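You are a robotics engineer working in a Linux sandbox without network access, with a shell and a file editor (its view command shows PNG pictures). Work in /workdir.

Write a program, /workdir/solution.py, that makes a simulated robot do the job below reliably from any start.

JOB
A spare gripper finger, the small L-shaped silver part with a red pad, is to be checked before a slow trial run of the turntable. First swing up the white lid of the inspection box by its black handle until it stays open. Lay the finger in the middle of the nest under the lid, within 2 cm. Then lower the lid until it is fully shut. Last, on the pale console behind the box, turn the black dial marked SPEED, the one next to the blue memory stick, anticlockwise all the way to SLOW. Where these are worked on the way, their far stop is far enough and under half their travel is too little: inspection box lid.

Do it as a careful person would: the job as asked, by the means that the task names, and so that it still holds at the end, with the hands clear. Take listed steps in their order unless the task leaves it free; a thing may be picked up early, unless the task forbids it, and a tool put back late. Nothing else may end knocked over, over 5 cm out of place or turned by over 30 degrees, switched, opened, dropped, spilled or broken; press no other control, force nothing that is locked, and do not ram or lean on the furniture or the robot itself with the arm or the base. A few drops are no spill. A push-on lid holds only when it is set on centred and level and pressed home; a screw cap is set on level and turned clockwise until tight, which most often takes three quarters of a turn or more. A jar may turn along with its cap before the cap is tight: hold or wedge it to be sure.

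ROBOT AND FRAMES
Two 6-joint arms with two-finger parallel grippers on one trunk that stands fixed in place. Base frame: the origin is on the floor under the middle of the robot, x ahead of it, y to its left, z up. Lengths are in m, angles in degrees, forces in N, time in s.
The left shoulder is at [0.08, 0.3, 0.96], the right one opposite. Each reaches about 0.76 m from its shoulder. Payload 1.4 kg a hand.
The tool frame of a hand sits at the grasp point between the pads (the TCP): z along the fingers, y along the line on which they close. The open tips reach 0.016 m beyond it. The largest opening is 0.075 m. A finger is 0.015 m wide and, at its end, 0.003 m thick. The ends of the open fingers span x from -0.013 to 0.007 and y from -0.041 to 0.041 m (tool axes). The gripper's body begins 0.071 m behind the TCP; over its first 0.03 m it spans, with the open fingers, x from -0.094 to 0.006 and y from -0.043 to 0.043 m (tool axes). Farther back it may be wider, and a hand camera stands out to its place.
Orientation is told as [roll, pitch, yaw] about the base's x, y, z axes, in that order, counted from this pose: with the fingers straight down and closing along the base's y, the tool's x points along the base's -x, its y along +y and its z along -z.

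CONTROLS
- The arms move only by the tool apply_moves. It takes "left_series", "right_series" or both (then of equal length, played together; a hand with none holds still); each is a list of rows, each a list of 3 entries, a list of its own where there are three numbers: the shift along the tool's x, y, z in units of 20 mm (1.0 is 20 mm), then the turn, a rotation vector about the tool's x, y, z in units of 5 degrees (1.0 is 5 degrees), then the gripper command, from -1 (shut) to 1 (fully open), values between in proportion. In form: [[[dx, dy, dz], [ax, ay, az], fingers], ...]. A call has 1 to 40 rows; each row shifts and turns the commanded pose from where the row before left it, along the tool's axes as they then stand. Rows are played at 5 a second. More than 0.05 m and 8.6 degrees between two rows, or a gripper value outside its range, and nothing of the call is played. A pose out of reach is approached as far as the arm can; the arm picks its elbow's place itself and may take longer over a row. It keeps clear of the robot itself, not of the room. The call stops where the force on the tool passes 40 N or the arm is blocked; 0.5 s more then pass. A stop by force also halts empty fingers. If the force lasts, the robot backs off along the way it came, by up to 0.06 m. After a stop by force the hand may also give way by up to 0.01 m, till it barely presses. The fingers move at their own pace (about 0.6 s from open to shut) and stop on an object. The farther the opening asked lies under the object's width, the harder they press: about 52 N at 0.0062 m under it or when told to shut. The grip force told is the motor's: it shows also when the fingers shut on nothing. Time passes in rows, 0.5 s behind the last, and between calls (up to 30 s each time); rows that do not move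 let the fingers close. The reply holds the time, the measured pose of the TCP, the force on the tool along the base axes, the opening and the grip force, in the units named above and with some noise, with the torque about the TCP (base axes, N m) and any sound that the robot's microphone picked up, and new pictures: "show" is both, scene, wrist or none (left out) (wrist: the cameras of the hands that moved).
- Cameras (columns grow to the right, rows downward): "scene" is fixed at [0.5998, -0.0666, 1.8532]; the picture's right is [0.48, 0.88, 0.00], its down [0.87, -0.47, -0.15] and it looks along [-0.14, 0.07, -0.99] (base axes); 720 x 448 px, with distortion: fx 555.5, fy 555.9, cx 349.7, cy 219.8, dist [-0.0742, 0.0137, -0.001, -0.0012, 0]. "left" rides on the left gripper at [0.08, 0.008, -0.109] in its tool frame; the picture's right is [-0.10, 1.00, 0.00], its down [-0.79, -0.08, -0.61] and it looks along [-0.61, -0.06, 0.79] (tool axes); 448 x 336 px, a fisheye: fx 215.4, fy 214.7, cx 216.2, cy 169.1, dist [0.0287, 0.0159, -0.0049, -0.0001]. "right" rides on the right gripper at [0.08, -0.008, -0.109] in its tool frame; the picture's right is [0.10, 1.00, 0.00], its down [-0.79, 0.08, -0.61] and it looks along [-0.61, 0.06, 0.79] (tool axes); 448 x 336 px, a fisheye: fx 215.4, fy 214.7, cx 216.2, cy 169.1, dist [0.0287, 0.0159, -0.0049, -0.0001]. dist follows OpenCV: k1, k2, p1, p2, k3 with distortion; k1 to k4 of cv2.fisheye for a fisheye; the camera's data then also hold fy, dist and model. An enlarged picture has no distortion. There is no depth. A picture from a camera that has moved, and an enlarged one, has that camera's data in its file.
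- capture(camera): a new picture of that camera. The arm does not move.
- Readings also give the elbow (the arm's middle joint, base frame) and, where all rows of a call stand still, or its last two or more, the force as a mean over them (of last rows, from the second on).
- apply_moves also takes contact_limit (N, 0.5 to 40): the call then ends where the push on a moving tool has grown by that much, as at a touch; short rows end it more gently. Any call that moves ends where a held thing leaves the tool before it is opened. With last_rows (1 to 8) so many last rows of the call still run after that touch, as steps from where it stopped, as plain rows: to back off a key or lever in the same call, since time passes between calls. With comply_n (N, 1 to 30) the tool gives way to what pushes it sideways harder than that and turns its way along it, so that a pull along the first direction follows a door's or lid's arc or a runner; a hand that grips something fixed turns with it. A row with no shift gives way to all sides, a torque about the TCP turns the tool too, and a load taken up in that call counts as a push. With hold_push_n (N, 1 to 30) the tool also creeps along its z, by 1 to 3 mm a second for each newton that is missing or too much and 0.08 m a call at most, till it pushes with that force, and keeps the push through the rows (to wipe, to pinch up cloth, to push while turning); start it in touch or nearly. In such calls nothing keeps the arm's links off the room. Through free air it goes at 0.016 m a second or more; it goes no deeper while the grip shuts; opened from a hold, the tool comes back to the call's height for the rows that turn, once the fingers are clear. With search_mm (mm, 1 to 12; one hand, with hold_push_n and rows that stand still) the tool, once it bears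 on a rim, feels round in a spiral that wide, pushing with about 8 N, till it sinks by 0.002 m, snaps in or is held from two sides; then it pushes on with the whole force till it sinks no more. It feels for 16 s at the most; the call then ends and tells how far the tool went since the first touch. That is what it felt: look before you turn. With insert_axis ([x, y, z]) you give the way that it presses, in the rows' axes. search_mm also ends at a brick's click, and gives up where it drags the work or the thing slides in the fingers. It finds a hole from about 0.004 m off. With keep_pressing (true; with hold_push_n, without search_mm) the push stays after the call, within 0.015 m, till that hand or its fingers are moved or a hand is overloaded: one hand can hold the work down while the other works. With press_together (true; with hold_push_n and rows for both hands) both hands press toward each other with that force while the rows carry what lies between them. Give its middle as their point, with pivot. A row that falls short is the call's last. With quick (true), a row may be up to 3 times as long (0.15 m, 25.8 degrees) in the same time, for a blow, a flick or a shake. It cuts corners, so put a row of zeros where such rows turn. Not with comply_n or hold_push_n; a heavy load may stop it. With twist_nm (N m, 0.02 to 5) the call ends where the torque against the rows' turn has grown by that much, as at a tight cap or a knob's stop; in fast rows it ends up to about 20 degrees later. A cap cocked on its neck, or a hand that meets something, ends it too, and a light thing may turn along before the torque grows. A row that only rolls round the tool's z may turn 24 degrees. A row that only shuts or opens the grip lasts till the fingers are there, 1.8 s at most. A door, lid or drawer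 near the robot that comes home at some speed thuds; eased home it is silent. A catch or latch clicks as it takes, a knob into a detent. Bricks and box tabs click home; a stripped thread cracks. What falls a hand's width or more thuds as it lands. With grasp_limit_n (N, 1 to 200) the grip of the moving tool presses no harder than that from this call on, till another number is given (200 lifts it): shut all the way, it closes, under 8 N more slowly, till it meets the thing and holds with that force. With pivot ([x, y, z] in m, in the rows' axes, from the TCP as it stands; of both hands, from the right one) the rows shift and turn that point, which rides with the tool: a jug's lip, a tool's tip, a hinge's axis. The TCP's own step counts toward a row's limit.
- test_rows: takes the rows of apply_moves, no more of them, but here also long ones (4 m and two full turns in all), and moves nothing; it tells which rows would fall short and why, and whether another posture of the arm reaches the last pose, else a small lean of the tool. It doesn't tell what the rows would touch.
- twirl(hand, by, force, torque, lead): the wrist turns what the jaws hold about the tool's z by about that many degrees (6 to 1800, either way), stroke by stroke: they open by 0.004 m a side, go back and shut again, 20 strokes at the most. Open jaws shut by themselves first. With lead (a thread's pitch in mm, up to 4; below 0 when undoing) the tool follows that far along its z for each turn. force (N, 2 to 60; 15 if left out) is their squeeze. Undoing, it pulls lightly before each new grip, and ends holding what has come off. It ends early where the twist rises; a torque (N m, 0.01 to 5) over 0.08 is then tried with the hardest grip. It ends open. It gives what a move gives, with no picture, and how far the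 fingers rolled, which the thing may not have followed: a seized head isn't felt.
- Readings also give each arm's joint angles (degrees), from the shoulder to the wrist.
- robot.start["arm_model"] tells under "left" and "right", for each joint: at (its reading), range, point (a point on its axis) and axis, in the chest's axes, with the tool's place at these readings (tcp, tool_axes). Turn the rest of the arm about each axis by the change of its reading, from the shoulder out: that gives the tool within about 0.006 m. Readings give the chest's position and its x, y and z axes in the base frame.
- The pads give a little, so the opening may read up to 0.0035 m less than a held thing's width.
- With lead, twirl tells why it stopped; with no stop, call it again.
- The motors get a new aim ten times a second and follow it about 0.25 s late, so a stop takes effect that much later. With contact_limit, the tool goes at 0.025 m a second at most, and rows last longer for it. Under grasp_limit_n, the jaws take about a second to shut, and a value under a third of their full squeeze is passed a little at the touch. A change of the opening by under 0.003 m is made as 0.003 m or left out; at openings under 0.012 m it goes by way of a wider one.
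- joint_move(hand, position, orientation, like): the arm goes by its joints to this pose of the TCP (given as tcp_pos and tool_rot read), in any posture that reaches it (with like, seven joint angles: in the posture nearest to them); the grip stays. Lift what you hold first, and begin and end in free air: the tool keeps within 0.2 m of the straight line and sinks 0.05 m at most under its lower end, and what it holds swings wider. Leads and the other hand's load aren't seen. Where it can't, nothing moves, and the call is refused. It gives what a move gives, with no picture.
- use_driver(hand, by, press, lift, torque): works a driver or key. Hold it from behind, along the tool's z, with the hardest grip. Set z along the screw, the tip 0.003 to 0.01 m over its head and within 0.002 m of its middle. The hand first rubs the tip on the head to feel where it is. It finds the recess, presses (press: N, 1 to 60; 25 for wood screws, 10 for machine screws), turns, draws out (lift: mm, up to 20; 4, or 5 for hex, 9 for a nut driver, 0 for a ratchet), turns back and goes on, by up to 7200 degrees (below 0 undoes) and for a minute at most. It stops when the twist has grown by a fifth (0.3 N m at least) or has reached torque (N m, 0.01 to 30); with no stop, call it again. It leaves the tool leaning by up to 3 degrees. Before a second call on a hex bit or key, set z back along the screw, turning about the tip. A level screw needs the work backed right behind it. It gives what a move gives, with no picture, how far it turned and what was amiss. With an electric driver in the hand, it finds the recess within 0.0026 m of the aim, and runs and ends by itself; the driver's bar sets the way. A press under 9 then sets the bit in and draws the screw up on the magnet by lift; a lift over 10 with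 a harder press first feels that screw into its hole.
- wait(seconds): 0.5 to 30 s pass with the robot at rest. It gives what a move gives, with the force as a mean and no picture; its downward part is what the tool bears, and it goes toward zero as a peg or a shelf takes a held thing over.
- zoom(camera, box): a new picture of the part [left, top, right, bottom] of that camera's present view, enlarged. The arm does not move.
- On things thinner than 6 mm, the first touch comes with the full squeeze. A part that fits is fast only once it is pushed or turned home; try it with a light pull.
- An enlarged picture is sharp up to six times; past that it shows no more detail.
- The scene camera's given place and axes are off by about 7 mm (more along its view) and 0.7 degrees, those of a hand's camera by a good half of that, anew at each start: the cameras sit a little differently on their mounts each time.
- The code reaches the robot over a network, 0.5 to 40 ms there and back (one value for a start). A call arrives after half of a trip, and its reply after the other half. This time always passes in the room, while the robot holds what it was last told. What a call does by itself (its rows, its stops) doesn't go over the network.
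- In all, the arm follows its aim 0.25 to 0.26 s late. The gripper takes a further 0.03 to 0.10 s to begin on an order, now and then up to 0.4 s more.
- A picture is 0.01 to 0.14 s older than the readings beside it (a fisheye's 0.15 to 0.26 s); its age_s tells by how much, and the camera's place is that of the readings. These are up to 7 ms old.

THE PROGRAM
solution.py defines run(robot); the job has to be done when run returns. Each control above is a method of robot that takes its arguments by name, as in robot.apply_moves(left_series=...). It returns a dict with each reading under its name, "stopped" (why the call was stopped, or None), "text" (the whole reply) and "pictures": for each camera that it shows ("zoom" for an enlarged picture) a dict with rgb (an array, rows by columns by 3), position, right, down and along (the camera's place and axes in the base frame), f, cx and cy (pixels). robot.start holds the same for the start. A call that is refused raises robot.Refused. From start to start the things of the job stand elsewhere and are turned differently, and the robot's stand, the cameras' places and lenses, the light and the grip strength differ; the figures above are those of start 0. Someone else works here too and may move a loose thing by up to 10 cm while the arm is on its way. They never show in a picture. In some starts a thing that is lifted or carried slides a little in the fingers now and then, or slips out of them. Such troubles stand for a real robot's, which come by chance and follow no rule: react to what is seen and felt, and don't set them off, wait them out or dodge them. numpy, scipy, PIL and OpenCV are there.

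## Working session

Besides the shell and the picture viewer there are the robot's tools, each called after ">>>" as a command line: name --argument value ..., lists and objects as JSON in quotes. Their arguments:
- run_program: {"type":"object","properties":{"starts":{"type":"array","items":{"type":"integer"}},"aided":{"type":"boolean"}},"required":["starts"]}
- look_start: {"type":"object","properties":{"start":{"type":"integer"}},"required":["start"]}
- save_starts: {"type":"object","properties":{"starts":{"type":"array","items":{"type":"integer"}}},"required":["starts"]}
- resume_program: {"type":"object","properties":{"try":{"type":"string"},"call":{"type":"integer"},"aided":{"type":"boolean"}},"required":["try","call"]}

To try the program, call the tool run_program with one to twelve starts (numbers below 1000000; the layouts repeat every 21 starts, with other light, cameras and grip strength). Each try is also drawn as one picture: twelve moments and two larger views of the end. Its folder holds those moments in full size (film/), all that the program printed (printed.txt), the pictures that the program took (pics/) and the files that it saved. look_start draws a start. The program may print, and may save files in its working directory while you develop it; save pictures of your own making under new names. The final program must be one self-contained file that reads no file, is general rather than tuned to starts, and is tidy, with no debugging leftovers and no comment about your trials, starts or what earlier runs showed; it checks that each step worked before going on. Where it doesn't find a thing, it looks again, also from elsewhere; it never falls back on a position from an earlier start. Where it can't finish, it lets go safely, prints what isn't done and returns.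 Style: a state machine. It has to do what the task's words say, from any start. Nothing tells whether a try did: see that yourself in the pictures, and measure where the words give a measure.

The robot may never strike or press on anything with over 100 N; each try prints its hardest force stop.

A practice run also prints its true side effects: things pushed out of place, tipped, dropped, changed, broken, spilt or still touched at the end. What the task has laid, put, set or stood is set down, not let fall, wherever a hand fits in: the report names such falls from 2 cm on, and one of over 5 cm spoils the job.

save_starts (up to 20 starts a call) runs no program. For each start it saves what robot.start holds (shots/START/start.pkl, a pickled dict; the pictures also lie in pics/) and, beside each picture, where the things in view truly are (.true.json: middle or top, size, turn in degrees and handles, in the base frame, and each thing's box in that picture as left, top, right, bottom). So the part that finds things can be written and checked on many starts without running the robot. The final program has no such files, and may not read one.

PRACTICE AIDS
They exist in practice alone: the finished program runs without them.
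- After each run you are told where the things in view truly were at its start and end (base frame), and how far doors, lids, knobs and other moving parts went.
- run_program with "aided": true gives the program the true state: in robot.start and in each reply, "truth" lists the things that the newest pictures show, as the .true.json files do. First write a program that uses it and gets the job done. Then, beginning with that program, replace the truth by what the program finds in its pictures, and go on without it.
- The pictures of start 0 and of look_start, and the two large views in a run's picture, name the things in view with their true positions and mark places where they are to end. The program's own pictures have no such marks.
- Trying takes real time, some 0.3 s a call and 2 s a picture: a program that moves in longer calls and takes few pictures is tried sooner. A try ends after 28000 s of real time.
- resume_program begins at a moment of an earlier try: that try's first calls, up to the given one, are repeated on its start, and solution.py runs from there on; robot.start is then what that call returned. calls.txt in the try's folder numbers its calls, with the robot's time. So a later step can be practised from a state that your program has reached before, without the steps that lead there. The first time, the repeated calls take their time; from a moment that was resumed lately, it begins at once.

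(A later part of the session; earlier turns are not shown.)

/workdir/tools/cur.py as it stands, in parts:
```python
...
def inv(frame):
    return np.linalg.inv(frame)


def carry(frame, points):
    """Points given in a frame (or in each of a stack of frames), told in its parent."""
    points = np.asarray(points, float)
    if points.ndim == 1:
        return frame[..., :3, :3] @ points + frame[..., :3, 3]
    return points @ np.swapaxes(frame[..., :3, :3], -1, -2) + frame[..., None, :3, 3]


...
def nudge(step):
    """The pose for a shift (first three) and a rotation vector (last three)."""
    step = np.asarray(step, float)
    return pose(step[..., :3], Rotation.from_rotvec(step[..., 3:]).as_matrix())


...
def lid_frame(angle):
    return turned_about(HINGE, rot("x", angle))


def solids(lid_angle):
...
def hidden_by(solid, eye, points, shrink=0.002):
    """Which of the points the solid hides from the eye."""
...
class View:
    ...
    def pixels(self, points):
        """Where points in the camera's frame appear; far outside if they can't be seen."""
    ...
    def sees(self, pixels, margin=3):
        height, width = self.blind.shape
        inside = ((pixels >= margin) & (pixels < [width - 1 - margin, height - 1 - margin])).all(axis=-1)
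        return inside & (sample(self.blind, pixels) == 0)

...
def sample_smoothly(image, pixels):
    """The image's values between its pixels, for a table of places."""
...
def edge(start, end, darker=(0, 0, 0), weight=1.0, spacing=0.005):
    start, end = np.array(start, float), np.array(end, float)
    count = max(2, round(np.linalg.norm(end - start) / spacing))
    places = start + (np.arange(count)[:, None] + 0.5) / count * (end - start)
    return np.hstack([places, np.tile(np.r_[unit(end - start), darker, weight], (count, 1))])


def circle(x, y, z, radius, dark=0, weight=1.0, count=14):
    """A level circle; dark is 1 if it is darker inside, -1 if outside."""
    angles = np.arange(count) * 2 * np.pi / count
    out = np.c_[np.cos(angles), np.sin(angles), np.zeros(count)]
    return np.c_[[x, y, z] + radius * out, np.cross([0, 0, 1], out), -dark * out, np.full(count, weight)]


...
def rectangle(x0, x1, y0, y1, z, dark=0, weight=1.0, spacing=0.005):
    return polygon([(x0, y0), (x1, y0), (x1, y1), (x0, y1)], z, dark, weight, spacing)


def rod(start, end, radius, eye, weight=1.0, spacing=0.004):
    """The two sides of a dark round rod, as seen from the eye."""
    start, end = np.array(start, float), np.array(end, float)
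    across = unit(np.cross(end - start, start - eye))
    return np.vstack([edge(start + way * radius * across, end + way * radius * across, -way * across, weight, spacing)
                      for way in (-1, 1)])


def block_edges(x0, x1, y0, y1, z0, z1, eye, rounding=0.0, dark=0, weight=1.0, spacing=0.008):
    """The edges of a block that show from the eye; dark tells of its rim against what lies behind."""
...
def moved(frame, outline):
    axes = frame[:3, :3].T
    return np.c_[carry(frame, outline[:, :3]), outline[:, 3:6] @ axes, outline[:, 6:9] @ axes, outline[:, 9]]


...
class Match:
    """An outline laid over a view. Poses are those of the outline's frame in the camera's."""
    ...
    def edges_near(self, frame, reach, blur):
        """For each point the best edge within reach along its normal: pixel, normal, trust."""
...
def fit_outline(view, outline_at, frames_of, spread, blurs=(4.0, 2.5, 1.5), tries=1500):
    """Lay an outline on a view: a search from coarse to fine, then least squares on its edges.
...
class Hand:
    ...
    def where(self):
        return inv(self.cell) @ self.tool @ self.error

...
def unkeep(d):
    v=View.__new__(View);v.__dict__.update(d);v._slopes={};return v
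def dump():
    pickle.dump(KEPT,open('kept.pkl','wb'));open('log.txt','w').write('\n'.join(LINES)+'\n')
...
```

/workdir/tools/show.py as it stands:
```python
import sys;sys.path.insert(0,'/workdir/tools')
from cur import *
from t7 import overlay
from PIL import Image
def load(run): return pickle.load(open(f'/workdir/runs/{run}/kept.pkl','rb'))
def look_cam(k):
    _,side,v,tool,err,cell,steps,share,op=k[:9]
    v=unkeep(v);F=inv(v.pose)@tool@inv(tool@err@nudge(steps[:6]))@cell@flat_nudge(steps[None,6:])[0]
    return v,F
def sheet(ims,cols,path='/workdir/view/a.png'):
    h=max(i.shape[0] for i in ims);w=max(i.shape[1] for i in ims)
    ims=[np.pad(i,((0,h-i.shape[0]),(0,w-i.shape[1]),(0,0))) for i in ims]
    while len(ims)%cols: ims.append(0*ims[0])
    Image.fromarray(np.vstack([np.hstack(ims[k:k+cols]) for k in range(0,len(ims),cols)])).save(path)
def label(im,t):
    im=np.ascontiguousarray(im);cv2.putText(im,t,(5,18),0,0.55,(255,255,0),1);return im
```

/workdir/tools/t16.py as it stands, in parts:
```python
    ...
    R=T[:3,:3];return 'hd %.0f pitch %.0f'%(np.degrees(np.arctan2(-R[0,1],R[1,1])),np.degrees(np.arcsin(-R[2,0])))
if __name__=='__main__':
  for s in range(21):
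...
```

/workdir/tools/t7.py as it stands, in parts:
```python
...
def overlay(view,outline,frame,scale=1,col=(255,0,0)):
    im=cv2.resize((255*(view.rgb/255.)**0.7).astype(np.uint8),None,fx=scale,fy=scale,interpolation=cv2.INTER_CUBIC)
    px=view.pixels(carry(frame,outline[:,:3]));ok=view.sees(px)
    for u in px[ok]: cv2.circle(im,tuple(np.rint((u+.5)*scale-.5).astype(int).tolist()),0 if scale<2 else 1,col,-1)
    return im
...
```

```bash
cd /workdir && cat > tools/ba0.py <<'E'
from show import *
D=pickle.load(open('/workdir/runs/014_start4/data.pkl','rb'))
for i,d in enumerate(D): print(i,d['side'],d['lid'],d['cam'][:3,3].round(3),d['cam'][:3,2].round(2))
ims=[label((255*(unkeep(d['views'][0]).rgb/255.)**0.7).astype(np.uint8),str(i)) for i,d in enumerate(D) if d['side']!='scene']
sheet(ims,4)
E
cd tools && timeout 100 python ba0.py
```

```text
0 scene 0.0 [-0.319 -0.027  1.834] [ 0.26 -0.01 -0.96]
1 left 0.0 [-0.046  0.208  1.012] [ 0.1  -0.9  -0.43]
2 left 0.0 [-0.197  0.124  0.958] [ 0.94 -0.07 -0.34]
3 left 0.0 [-0.098  0.243  0.933] [ 0.17 -0.97 -0.17]
4 left 0.0 [-0.167  0.196  0.926] [ 0.86 -0.5  -0.08]
5 right 0.0 [-0.081 -0.19   1.059] [ 0.18  0.67 -0.72]
6 right 0.0 [-0.222 -0.01   0.93 ] [ 0.87 -0.49 -0.09]
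7 right 0.0 [-0.186 -0.212  0.938] [ 0.65  0.74 -0.18]
8 right 0.0 [-0.144 -0.299  1.072] [ 0.6   0.36 -0.71]
9 right 0.0 [-0.136 -0.101  0.975] [ 0.49 -0.85 -0.17]
10 right 0.0 [-0.215 -0.218  0.98 ] [ 0.97 -0.15 -0.2 ]
11 scene 95.0 [-0.319 -0.027  1.834] [ 0.26 -0.01 -0.96]
12 left 95.0 [-0.047 -0.037  1.008] [ 0.27  0.61 -0.74]
13 left 95.0 [-0.099  0.221  0.936] [ 0.18 -0.97 -0.17]
14 left 95.0 [-0.23   0.015  0.926] [ 0.96  0.25 -0.09]
15 right 95.0 [-0.051 -0.297  1.044] [-0.06  0.8  -0.6 ]
16 right 95.0 [-0.026 -0.329  1.013] [-0.11  0.92 -0.38]
17 right 95.0 [-0.047 -0.3    1.047] [-0.07  0.8  -0.6 ]
```

View /workdir/view/a.png

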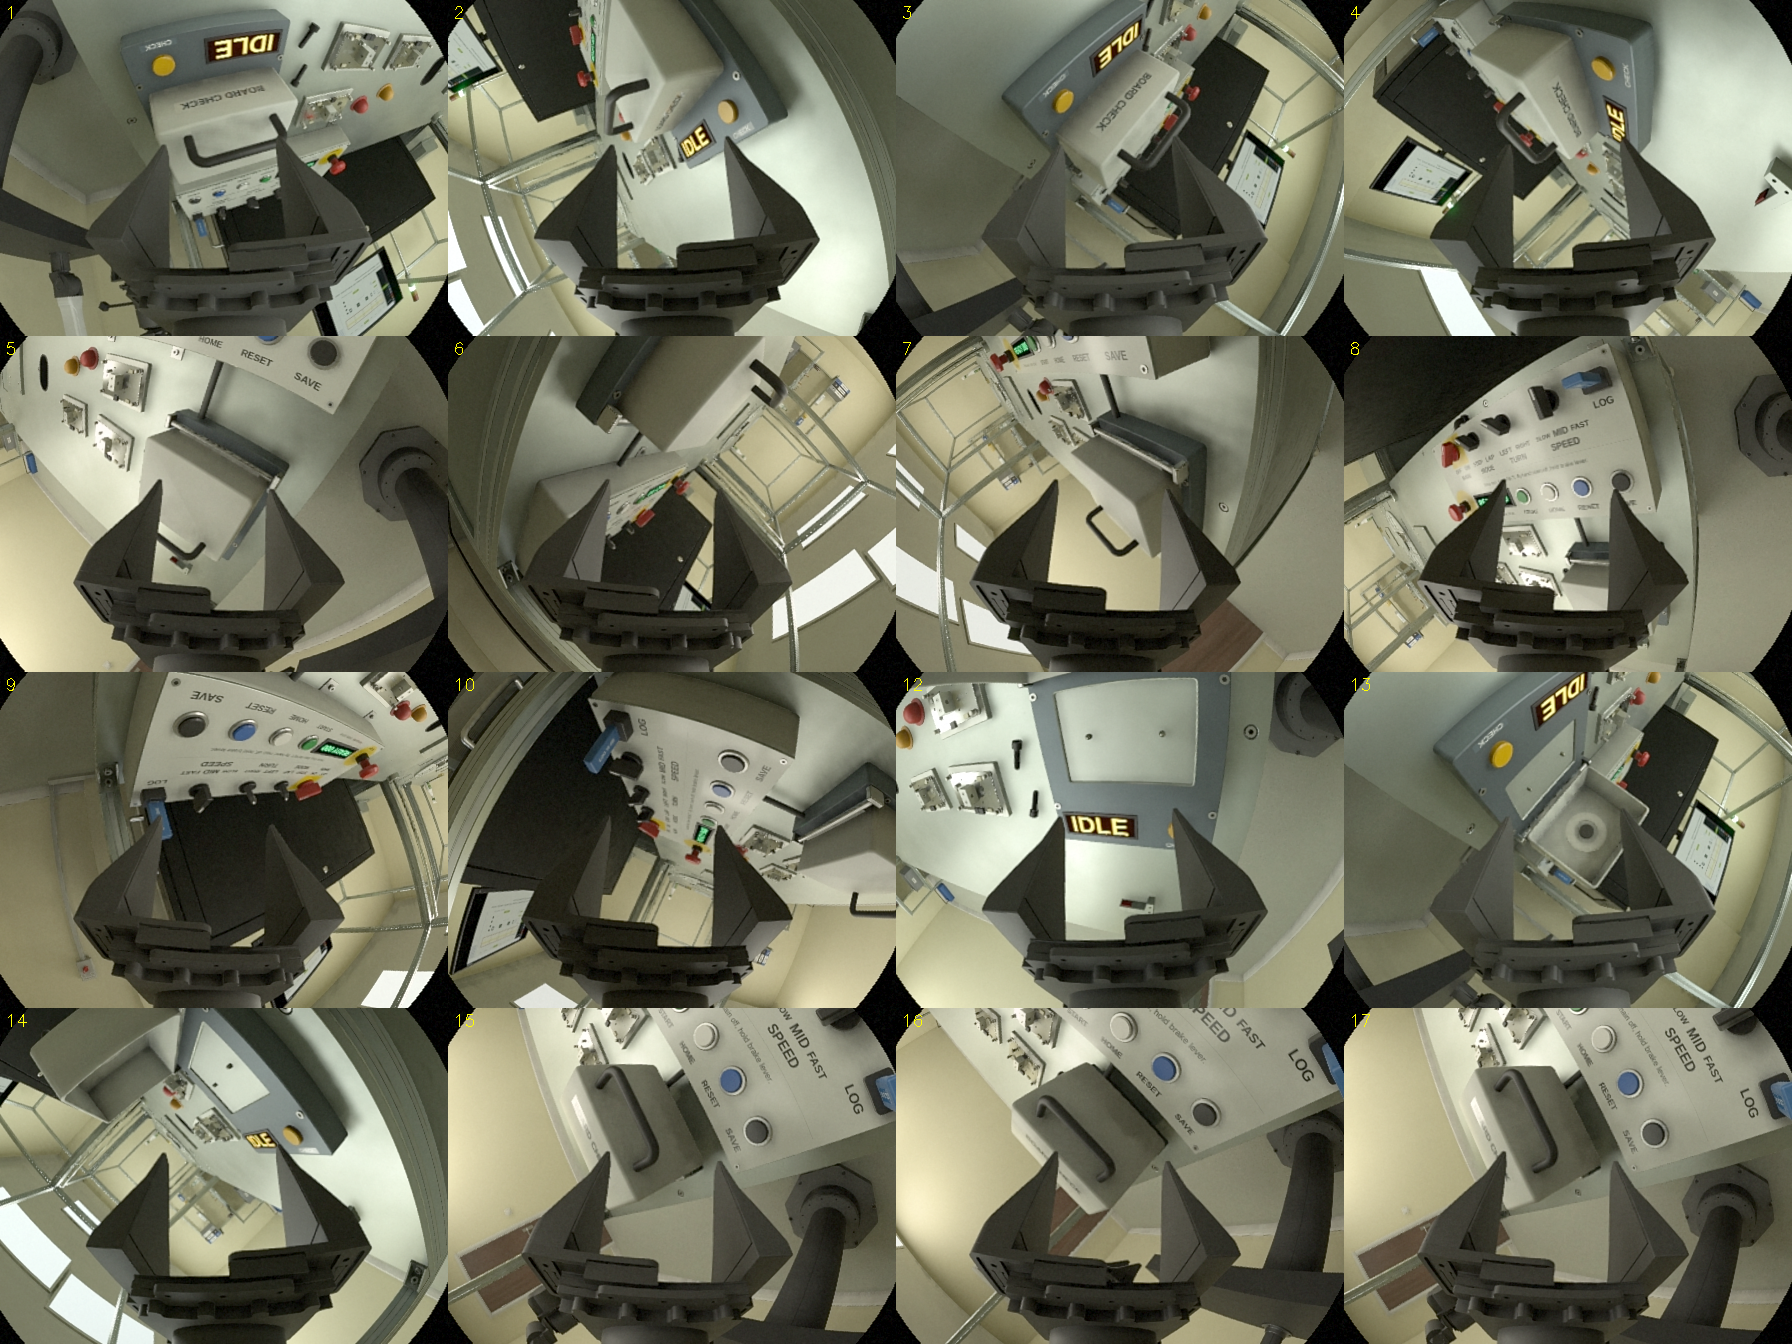

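```bash
cd /workdir && cat > tools/ba.py <<'E'
from show import *
np.set_printoptions(suppress=True,linewidth=200)
D=pickle.load(open('/workdir/runs/014_start4/data.pkl','rb'))
for d in D:
    d['V']=[unkeep(v) for v in d['views']];d['F']=inv(d['cam'])
    if d['lid']: d['lid']=94.2
def knob(x,y,r,z0,z1,eye,dark=0,weight=1.0,count=14):
    "silhouette of an upright cylinder"
    top,foot=circle(x,y,z1,r,dark,weight,count),circle(x,y,z0,r,dark,weight,count)
    near=((top[:,:2]-[x,y])*(eye[:2]-top[:,:2])).sum(1)>0
    return np.where(near[:,None],foot,top)
P0=dict(bx=.085,by0=-.080,by1=.1155,bz=.828,br=.002,
 d1x0=-.005,d1x1=.0725,d1y0=.078,d1y1=.1015,d1z=.832,ckr=.0105,ckz0=.830,ckz1=.8335,
 cx0=-.094,cx1=.3125,cy0=-.3545,cy1=-.1675,cz=.861,
 d2x0=.120,d2x1=.2295,d2y0=-.229,d2y1=-.1955,d2z=.863,
 esx=.272,esy=-.211,esr=.0355,
 sx0=-.085,sx1=-.057,sy0=-.3335,sy1=-.3115,sz=.869,
 tx=.0095,ty=.0045,tz=.918,
 cabx=.046,cabz=.812,cabr=.004,bench=-.130,
 btr=.011,btz0=.863,btz1=.866,rgr=.014,rgz=.862,
 dr=.0135,dz0=.861,dz1=.868,
 lx=.0745,ly0=-.061,ly1=.056,lz0=.829,lz1=.885,lr=.004,hr=.005,hx=.046,hy=.039,hz=.921,
 nx=.060,ny0=-.049,ny1=.041,pinx=.032,piny=-.004,pinr=.0025,pinz=.832)
def lid_parts(P,eye,angle):
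    p=type('P',(),P);frame=lid_frame(angle);e=carry(inv(frame),eye)
    return {'lid':moved(frame,block_edges(-p.lx,p.lx,p.ly0,p.ly1,p.lz0,p.lz1,e,p.lr,weight=0.6)),
     'bar':moved(frame,rod((-0.036,p.hy,p.hz),(0.036,p.hy,p.hz),p.hr,e,1.5)),
     'legs':moved(frame,np.vstack([rod((x,p.hy,0.888),(x,p.hy,0.911),p.hr,e,1.5) for x in(-p.hx,p.hx)]))}
def parts_of(P,eye,angle):
    p=type('P',(),P)
    out={'base':block_edges(-p.bx,p.bx,p.by0,p.by1,0.8-p.br,p.bz,eye,p.br,dark=1),
     'disp1':rectangle(p.d1x0,p.d1x1,p.d1y0,p.d1y1,p.d1z,dark=1,weight=.6),
     'check':knob(-.050,.087,p.ckr,p.ckz0,p.ckz1,eye,-1,1.5),
     'console':block_edges(p.cx0,p.cx1,p.cy0,p.cy1,.8,p.cz,eye,weight=.6,spacing=.012),
     'disp2':rectangle(p.d2x0,p.d2x1,p.d2y0,p.d2y1,p.d2z,dark=1,spacing=.008),
     'estop':circle(p.esx,p.esy,.861,p.esr,dark=1,weight=.6),
     'socket':block_edges(p.sx0,p.sx1,p.sy0,p.sy1,.861,p.sz,eye,dark=1,spacing=.005),
     'stick':block_edges(-.07-p.tx,-.07+p.tx,-.322-p.ty,-.322+p.ty,.869,p.tz,eye,.001,weight=.6,spacing=.006),
     'cable':rod((p.cabx,-.084,p.cabz),(p.cabx,-.165,p.cabz),p.cabr,eye,.6,.008),
     'bench':edge((p.bench,-.33,.8),(p.bench,.32,.8),(-1,0,0),.6,.016),
     'buttons':np.vstack([knob(x,-.211,p.btr,p.btz0,p.btz1,eye,1,1.5) for x in(-.062,-.010,.094)]),
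     'rings':np.vstack([knob(x,-.211,p.rgr,.861,p.rgz,eye,0,.6) for x in(-.062,-.010,.042,.094)]),
     'dials':np.vstack([knob(x,-.322,p.dr,p.dz0,p.dz1,eye,1) for x in(-.008,.074,.151)])}
    out.update(lid_parts(P,eye,angle))
    if angle>45:
        out['nest']=rectangle(-p.nx,p.nx,p.ny0,p.ny1,p.bz,dark=-1)
    return out
def flat(P,eye,angle):
    parts=parts_of(P,eye,angle)
    return np.vstack(list(parts.values())),np.concatenate([[k]*len(v) for k,v in parts.items()])
def visible(O,eye,angle):
    T=solids(angle)
    return ~np.any([hidden_by(T[n],eye,O[:,:3],0.003 if n=='lid' else 0.002) for n in('base','console','stick','lid')],axis=0)
def adjust(P,free,reach,iters=3,verbose=True,prior=0.003):
    keys=list(free);n=len(keys)
    for it in range(iters):
        N=np.zeros((n+6*len(D),)*2);g=np.zeros(len(N));stats={}
        for i,d in enumerate(D):
            F=d['F'];eye=inv(F)[:3,3];O,names=flat(P,eye,d['lid']);vis=visible(O,eye,d['lid'])
            dO=[]
            for k in keys:
                for h in(1e-6,-1e-6):
                    Q=flat(dict(P,**{k:P[k]+h}),eye,d['lid'])[0]
                    if Q.shape==O.shape and np.abs(Q-O)[:,:3].max()<1e-4: break
                else: Q=O
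                dO.append((Q[:,:3]-O[:,:3])/h)
            d['miss']=[]
            for v in d['V']:
                sel=vis&v.sees(v.pixels(carry(F,O[:,:3])),6)
                if sel.sum()<3: continue
                m=Match(v,O[sel],F,0);sharp=v.model!='fisheye'
                r=reach*(2.0 if sharp else 1.0)
                tg,nr,tr=m.edges_near(F,r,1.0 if sharp else .8)
                X=carry(F,m.places);px=v.pixels(X);miss=((px-tg)*nr).sum(1)
                G=np.stack([((v.pixels(X+1e-5*e)-px)*nr).sum(1)/1e-5 for e in np.eye(3)],1)
                J=np.zeros((len(X),len(N)))
                for j in range(n): J[:,j]=(G*(dO[j][sel]@F[:3,:3].T)).sum(1)
                J[:,n+6*i:n+6*i+3]=G;J[:,n+6*i+3:n+6*i+6]=np.cross(X,G)
                w=tr/(1+(miss/(0.35*r))**2)**2*m.weights*(1.0 if sharp else 1.5)
                N+=J.T@(w[:,None]*J);g+=J.T@(w*miss)
                for nm,mi,t,gg in zip(names[sel],miss,tr,np.linalg.norm(G,axis=1)): stats.setdefault(nm,[]).append((mi/gg*1000,t,t/(1+(mi/(.35*r))**2)**2))
        pr=np.r_[[1/prior**2]*n,np.tile([1/.01**2]*3+[1/.03**2]*3,len(D))]
        N+=np.diag(pr);g[:n]+=pr[:n]*[P[k]-P0[k] for k in keys]
        s=-np.linalg.solve(N,g)
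        P=dict(P,**{k:P[k]+s[j] for j,k in enumerate(keys)})
        for i,d in enumerate(D): d['F']=nudge(s[n+6*i:n+6*i+6])@d['F']
    if verbose:
        sd=np.sqrt(np.diag(np.linalg.inv(N)))
        print(' '.join('%s %.1f(%+.1f±%.1f)'%(k,P[k]*1e3,(P[k]-P0[k])*1e3,sd[j]*1e3) for j,k in enumerate(keys)))
        print(' | '.join('%s n%d tr%.2f hold%.2f'%(k,len(v),*np.mean(v,0)[1:]) for k,v in stats.items()))
    return P
def picture(P,i,j,scale=2):
    d=D[i];eye=inv(d['F'])[:3,3];O,_=flat(P,eye,d['lid'])
    return label(overlay(d['V'][j],O[visible(O,eye,d['lid'])],d['F'],scale),'%d.%d'%(i,j))
if __name__=='__main__':
    for d in D:
        if d['side']=='scene': continue
        v=d['V'][0];F=d['F']
        def oa(eye):
            O,_=flat(P0,eye,d['lid']);return O[visible(O,eye,d['lid'])]
        s,share,_=fit_outline(v,oa,lambda X:nudge(X)@F,[.004]*3+[.02]*3)
        d['F']=nudge(s)@F;print((s[:3]*1000).round(1),np.degrees(s[3:]).round(1),round(share,2))
    P=adjust(P0,[],4);P=adjust(P,P0,4);P=adjust(P,P0,2.5,4)
    pickle.dump((P,[d['F'] for d in D]),open('ba.pkl','wb'))
E
cd tools && time timeout 550 python ba.py
```

```text
[ 2.3 -1.2  0.8] [-0.4 -0.1 -0.3] 0.37
[ 1.4 -0.8  0.2] [-0.2  0.8  0.4] 0.36
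[ 4.2 -1.4  1.3] [-0.5 -0.2  0. ] 0.25
[ 2.1 -0.5 -1.5] [-0.5  0.6  0.3] 0.24
[ 0.  -1.   0.1] [-0.4 -0.3 -1.1] 0.36
[-0.3 -0.9  5.7] [ 0.  -0.8 -0.3] 0.33
[-1.2 -3.9 -0.4] [-1.  -0.1  0.1] 0.3
[-0.6 -5.6  2.2] [-0.3 -0.2 -0.8] 0.38
[ 0.9 -4.   2.9] [-0.1 -0.6 -1.1] 0.4
[-0.5 -4.8  3. ] [-0.3 -0.6 -0.6] 0.3
[ 1.9 -3.6  0.7] [-0.3  1.   0.7] 0.4
[ 1.9 -3.7  0.5] [-0.5  0.2  0. ] 0.36
[-0.2 -4.1  0.7] [0.3 0.5 0.3] 0.42
[-1.1 -3.3  2.2] [-0.4  0.2 -0.4] 0.3
[ 2.6 -4.4 -2.5] [-0.7 -1.1 -0.1] 0.32
[-2.  -3.7  1.8] [-0.4  0.2 -0.2] 0.33

base n2008 tr0.83 hold0.53 | disp1 n522 tr0.95 hold0.42 | check n242 tr0.91 hold0.50 | cable n314 tr0.79 hold0.26 | lid n2363 tr0.79 hold0.36 | bar n685 tr0.88 hold0.60 | legs n483 tr0.86 hold0.51 | console n2376 tr0.85 hold0.57 | buttons n877 tr0.89 hold0.60 | rings n1199 tr0.87 hold0.34 | socket n500 tr0.76 hold0.40 | stick n503 tr0.85 hold0.52 | dials n581 tr0.72 hold0.48 | disp2 n574 tr0.75 hold0.43 | estop n258 tr0.72 hold0.43 | bench n416 tr0.73 hold0.53 | nest n647 tr0.96 hold0.63
bx 84.5(-0.5±0.0) by0 -80.9(-0.9±0.1) by1 115.4(-0.1±0.1) bz 828.2(+0.2±0.0) br 0.7(-1.3±0.1) d1x0 -5.1(-0.1±0.1) d1x1 72.6(+0.1±0.1) d1y0 78.0(+0.0±0.1) d1y1 101.8(+0.3±0.1) d1z 830.9(-1.1±0.1) ckr 10.6(+0.1±0.1) ckz0 832.9(+2.9±0.1) ckz1 833.9(+0.4±0.1) cx0 -93.5(+0.5±0.0) cx1 314.8(+2.3±0.4) cy0 -354.8(-0.3±0.1) cy1 -167.1(+0.4±0.0) cz 860.3(-0.7±0.1) d2x0 120.2(+0.2±0.2) d2x1 230.7(+1.2±0.2) d2y0 -229.2(-0.2±0.1) d2y1 -195.1(+0.4±0.1) d2z 861.0(-2.0±0.1) esx 272.6(+0.6±0.2) esy -210.7(+0.3±0.2) esr 35.4(-0.1±0.1) sx0 -84.1(+0.9±0.1) sx1 -56.8(+0.2±0.1) sy0 -333.5(+0.0±0.2) sy1 -311.4(+0.1±0.1) sz 871.5(+2.5±0.2) tx 8.9(-0.6±0.1) ty 4.4(-0.1±0.0) tz 918.7(+0.7±0.1) cabx 47.6(+1.6±0.2) cabz 812.0(-0.0±0.2) cabr 3.2(-0.8±0.1) bench -129.7(+0.3±0.1) btr 11.0(+0.0±0.0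) btz0 863.1(+0.1±0.1) btz1 865.0(-1.0±0.1) rgr 13.6(-0.4±0.0) rgz 862.5(+0.5±0.1) dr 13.6(+0.1±0.1) dz0 861.3(+0.3±0.1) dz1 867.3(-0.7±0.2) lx 73.8(-0.7±0.1) ly0 -61.5(-0.5±0.1) ly1 56.3(+0.3±0.1) lz0 828.8(-0.2±0.1) lz1 888.0(+3.0±0.1) lr 3.3(-0.7±0.3) hr 4.8(-0.2±0.0) hx 45.0(-1.0±0.0) hy 39.5(+0.5±0.1) hz 921.2(+0.2±0.1) nx 59.9(-0.1±0.1) ny0 -48.4(+0.6±0.1) ny1 40.7(-0.3±0.1) pinx 32.0(+0.0±3.0) piny -4.0(+0.0±3.0) pinr 2.5(+0.0±3.0) pinz 832.0(+0.0±3.0)
base n1995 tr0.83 hold0.56 | disp1 n523 tr0.96 hold0.65 | check n240 tr0.94 hold0.68 | cable n319 tr0.79 hold0.35 | lid n2359 tr0.87 hold0.52 | bar n684 tr0.88 hold0.64 | legs n482 tr0.87 hold0.69 | console n2379 tr0.85 hold0.60 | buttons n879 tr0.89 hold0.71 | rings n1199 tr0.88 hold0.34 | socket n455 tr0.79 hold0.44 | stick n492 tr0.86 hold0.58 | dials n582 tr0.71 hold0.50 | disp2 n573 tr0.74 hold0.52 | estop n257 tr0.73 hold0.46 | bench n416 tr0.73 hold0.55 | nest n647 tr0.95 hold0.67
bx 84.5(-0.5±0.0) by0 -81.1(-1.1±0.1) by1 115.4(-0.1±0.1) bz 828.4(+0.4±0.1) br 0.6(-1.4±0.1) d1x0 -5.0(+0.0±0.1) d1x1 72.7(+0.2±0.1) d1y0 77.9(-0.1±0.1) d1y1 101.7(+0.2±0.1) d1z 830.5(-1.5±0.1) ckr 10.6(+0.1±0.1) ckz0 832.9(+2.9±0.1) ckz1 833.7(+0.2±0.1) cx0 -93.5(+0.5±0.0) cx1 315.0(+2.5±0.4) cy0 -354.7(-0.2±0.1) cy1 -167.1(+0.4±0.0) cz 860.1(-0.9±0.1) d2x0 120.1(+0.1±0.2) d2x1 230.6(+1.1±0.2) d2y0 -229.3(-0.3±0.1) d2y1 -195.2(+0.3±0.1) d2z 860.5(-2.5±0.1) esx 272.3(+0.3±0.2) esy -210.7(+0.3±0.2) esr 35.5(-0.0±0.1) sx0 -84.1(+0.9±0.1) sx1 -56.8(+0.2±0.1) sy0 -333.1(+0.4±0.1) sy1 -311.2(+0.3±0.1) sz 873.6(+4.6±0.1) tx 8.9(-0.6±0.1) ty 4.4(-0.1±0.1) tz 918.5(+0.5±0.2) cabx 48.7(+2.7±0.2) cabz 810.7(-1.3±0.2) cabr 3.0(-1.0±0.1) bench -129.7(+0.3±0.1) btr 11.1(+0.1±0.0) btz0 862.9(-0.1±0.1) btz1 864.7(-1.3±0.1) rgr 13.4(-0.6±0.0) rgz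 863.1(+1.1±0.1) dr 13.5(+0.0±0.1) dz0 861.1(+0.1±0.1) dz1 867.2(-0.8±0.2) lx 73.5(-1.0±0.1) ly0 -61.5(-0.5±0.1) ly1 56.1(+0.1±0.1) lz0 829.1(+0.1±0.1) lz1 888.4(+3.4±0.1) lr 2.1(-1.9±0.3) hr 4.8(-0.2±0.0) hx 44.9(-1.1±0.0) hy 39.4(+0.4±0.1) hz 921.2(+0.2±0.1) nx 60.0(+0.0±0.0) ny0 -48.3(+0.7±0.1) ny1 40.5(-0.5±0.1) pinx 32.0(+0.0±3.0) piny -4.0(+0.0±3.0) pinr 2.5(+0.0±3.0) pinz 832.0(+0.0±3.0)
base n1997 tr0.78 hold0.46 | disp1 n523 tr0.92 hold0.62 | check n240 tr0.93 hold0.63 | cable n314 tr0.70 hold0.42 | lid n2406 tr0.84 hold0.46 | bar n686 tr0.80 hold0.58 | legs n482 tr0.84 hold0.61 | console n2383 tr0.82 hold0.53 | buttons n879 tr0.87 hold0.64 | rings n1202 tr0.84 hold0.32 | socket n452 tr0.78 hold0.42 | stick n489 tr0.82 hold0.50 | dials n582 tr0.68 hold0.43 | disp2 n572 tr0.71 hold0.45 | estop n257 tr0.66 hold0.36 | bench n417 tr0.69 hold0.49 | nest n647 tr0.87 hold0.63
real	3m45.369s
user	4m2.712s
sys	0m5.026s
```

```bash
cd /workdir && cat > tools/ba2.py <<'E'
from ba import *
P,Fs=pickle.load(open('ba.pkl','rb'))
for d,F in zip(D,Fs): d['F']=F
if __name__=='__main__':
    sheet([picture(P,*map(int,a.split('.')),2) for a in sys.argv[1:]],2)
E
cd tools && timeout 100 python ba2.py 1.2 5.2 7.2 15.1
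```

```text
(no output)
```

View /workdir/view/a.png

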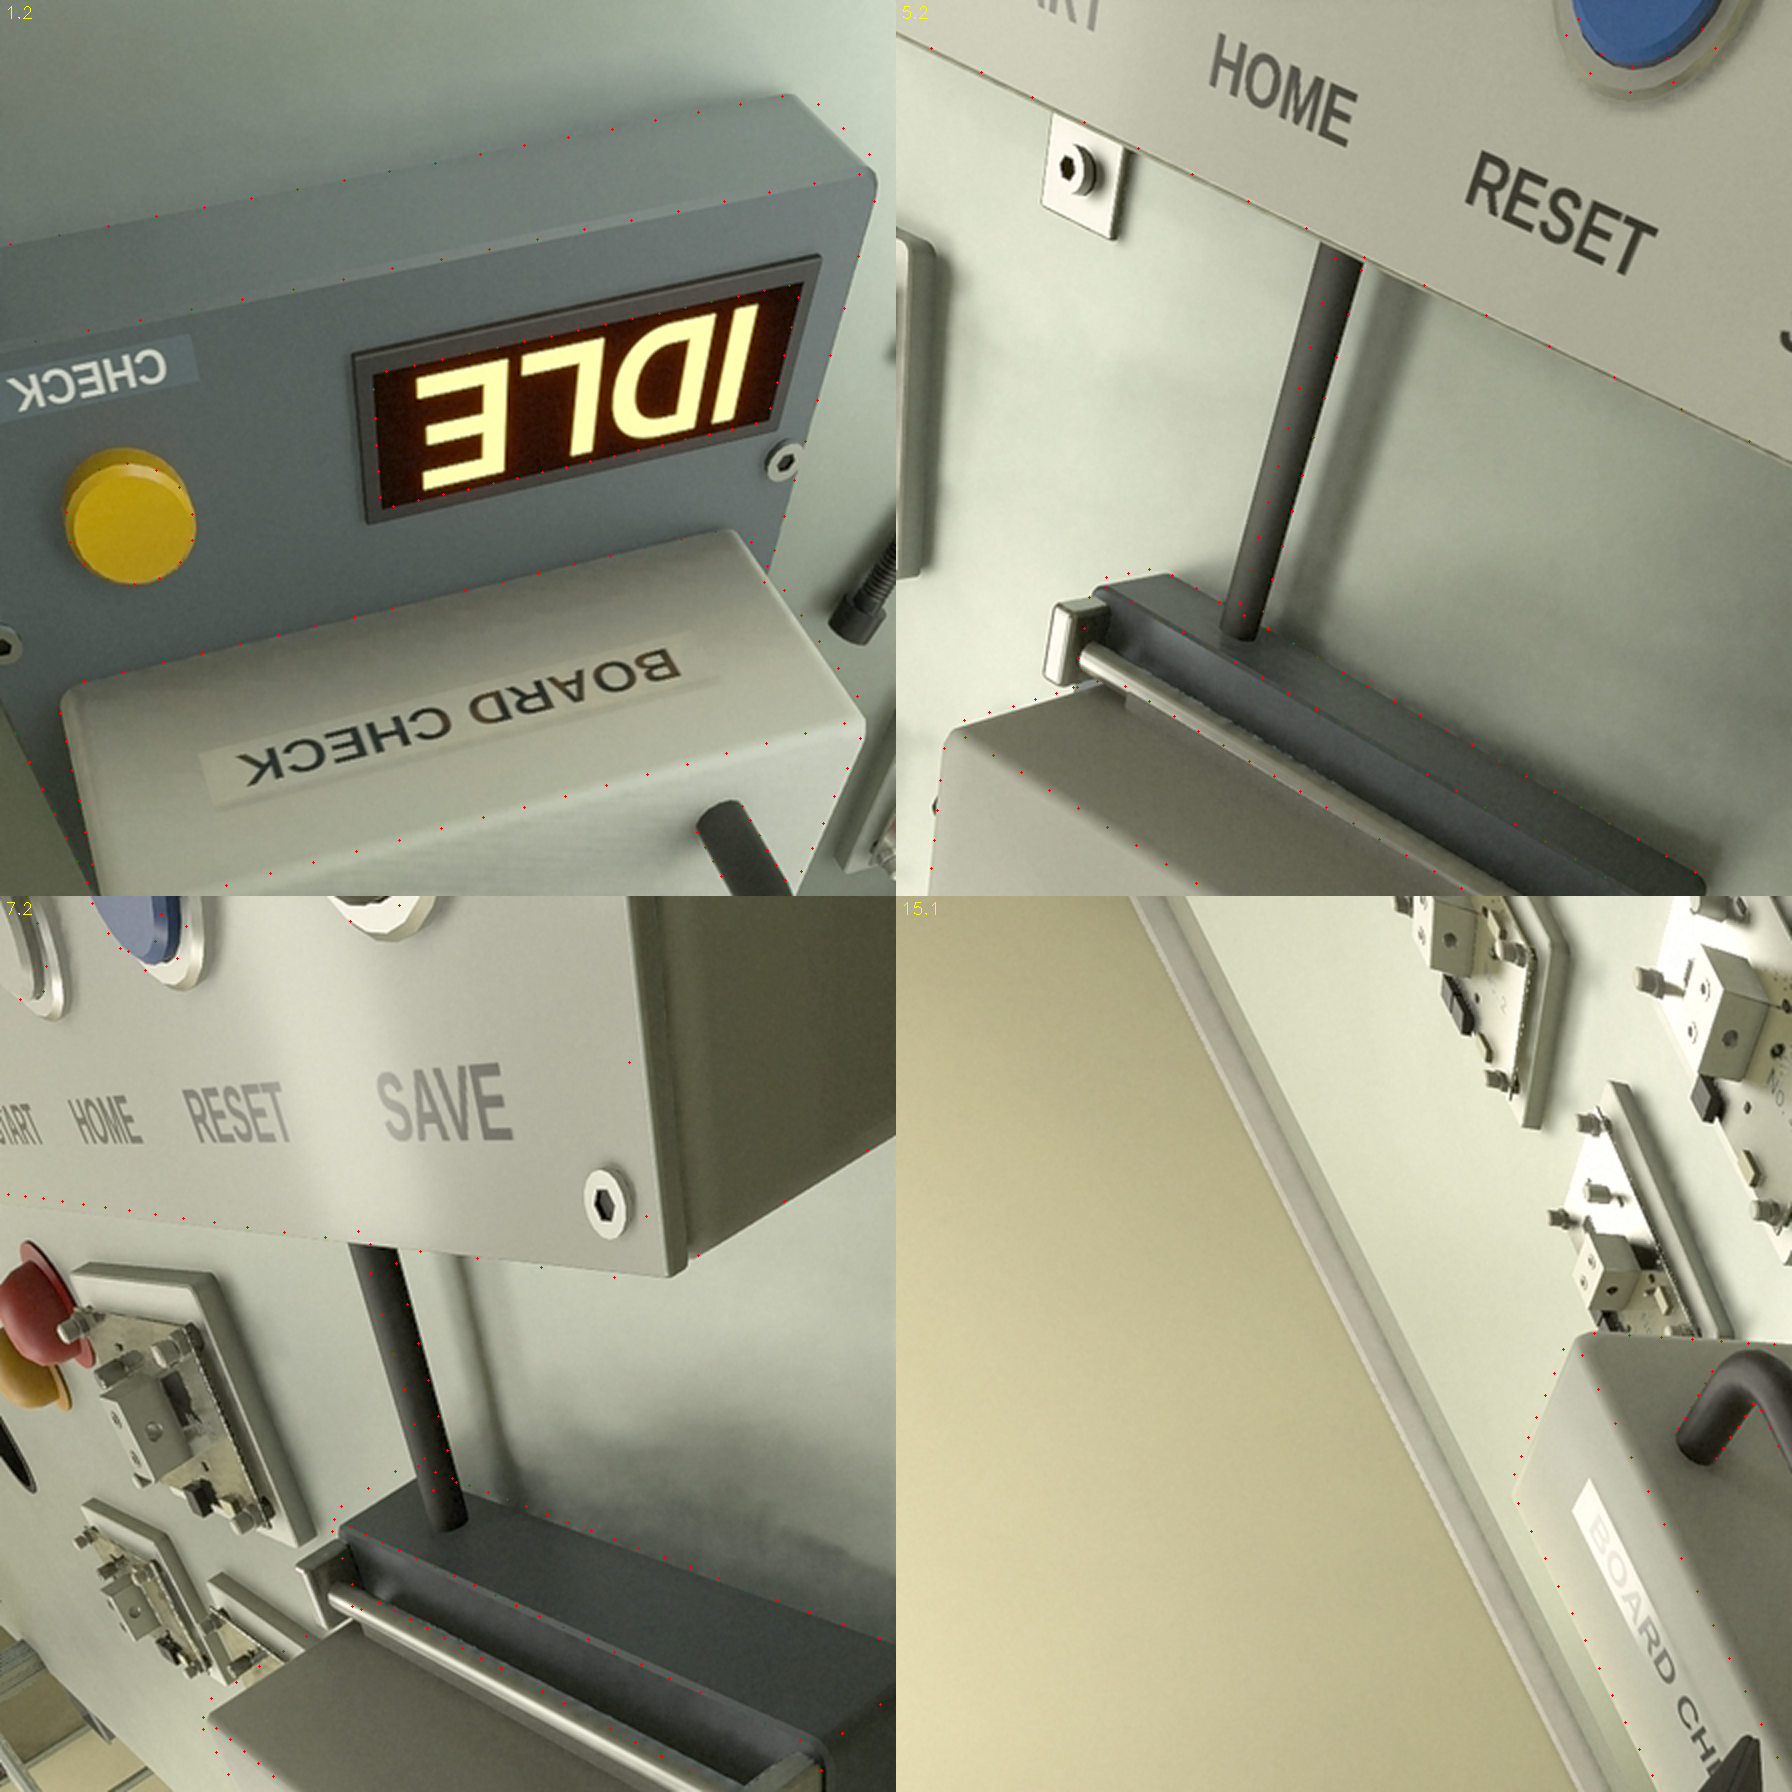

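```bash
cd /workdir && cat > tools/ba3.py <<'E'
from ba2 import *
# ortho-like rectified views of planes, averaged per station
def rect(i,origin,ux,uy,nx,ny,res=0.0004):
    d=D[i];gx,gy=np.meshgrid(np.arange(nx),np.arange(ny))
    X=np.array(origin)+res*(gx[...,None]*np.array(ux)+gy[...,None]*np.array(uy))
    out=np.zeros((ny,nx,3),np.uint8)
    for v in d['V']:
        px=v.pixels(carry(d['F'],X.reshape(-1,3))).reshape(ny,nx,2);ok=v.sees(px,1)
        out[ok]=sample_smoothly(v.rgb,px)[ok]
    return (255*(out/255.)**0.7).astype(np.uint8)
if __name__=='__main__':
    a=rect(0,(-0.14,0.13,0.828),(1,0,0),(0,-1,0),650,600);b=rect(11,(-0.14,0.13,0.828),(1,0,0),(0,-1,0),650,600);c=rect(12,(-0.14,0.13,0.828),(1,0,0),(0,-1,0),650,600)
    e=[rect(i,(-0.11,-0.15,0.8605),(1,0,0),(0,-1,0),650,600) for i in(0,8,15)]
    sheet([a,b,c]+e,3)
E
cd tools && timeout 100 python ba3.py
```

```text
(no output)
```

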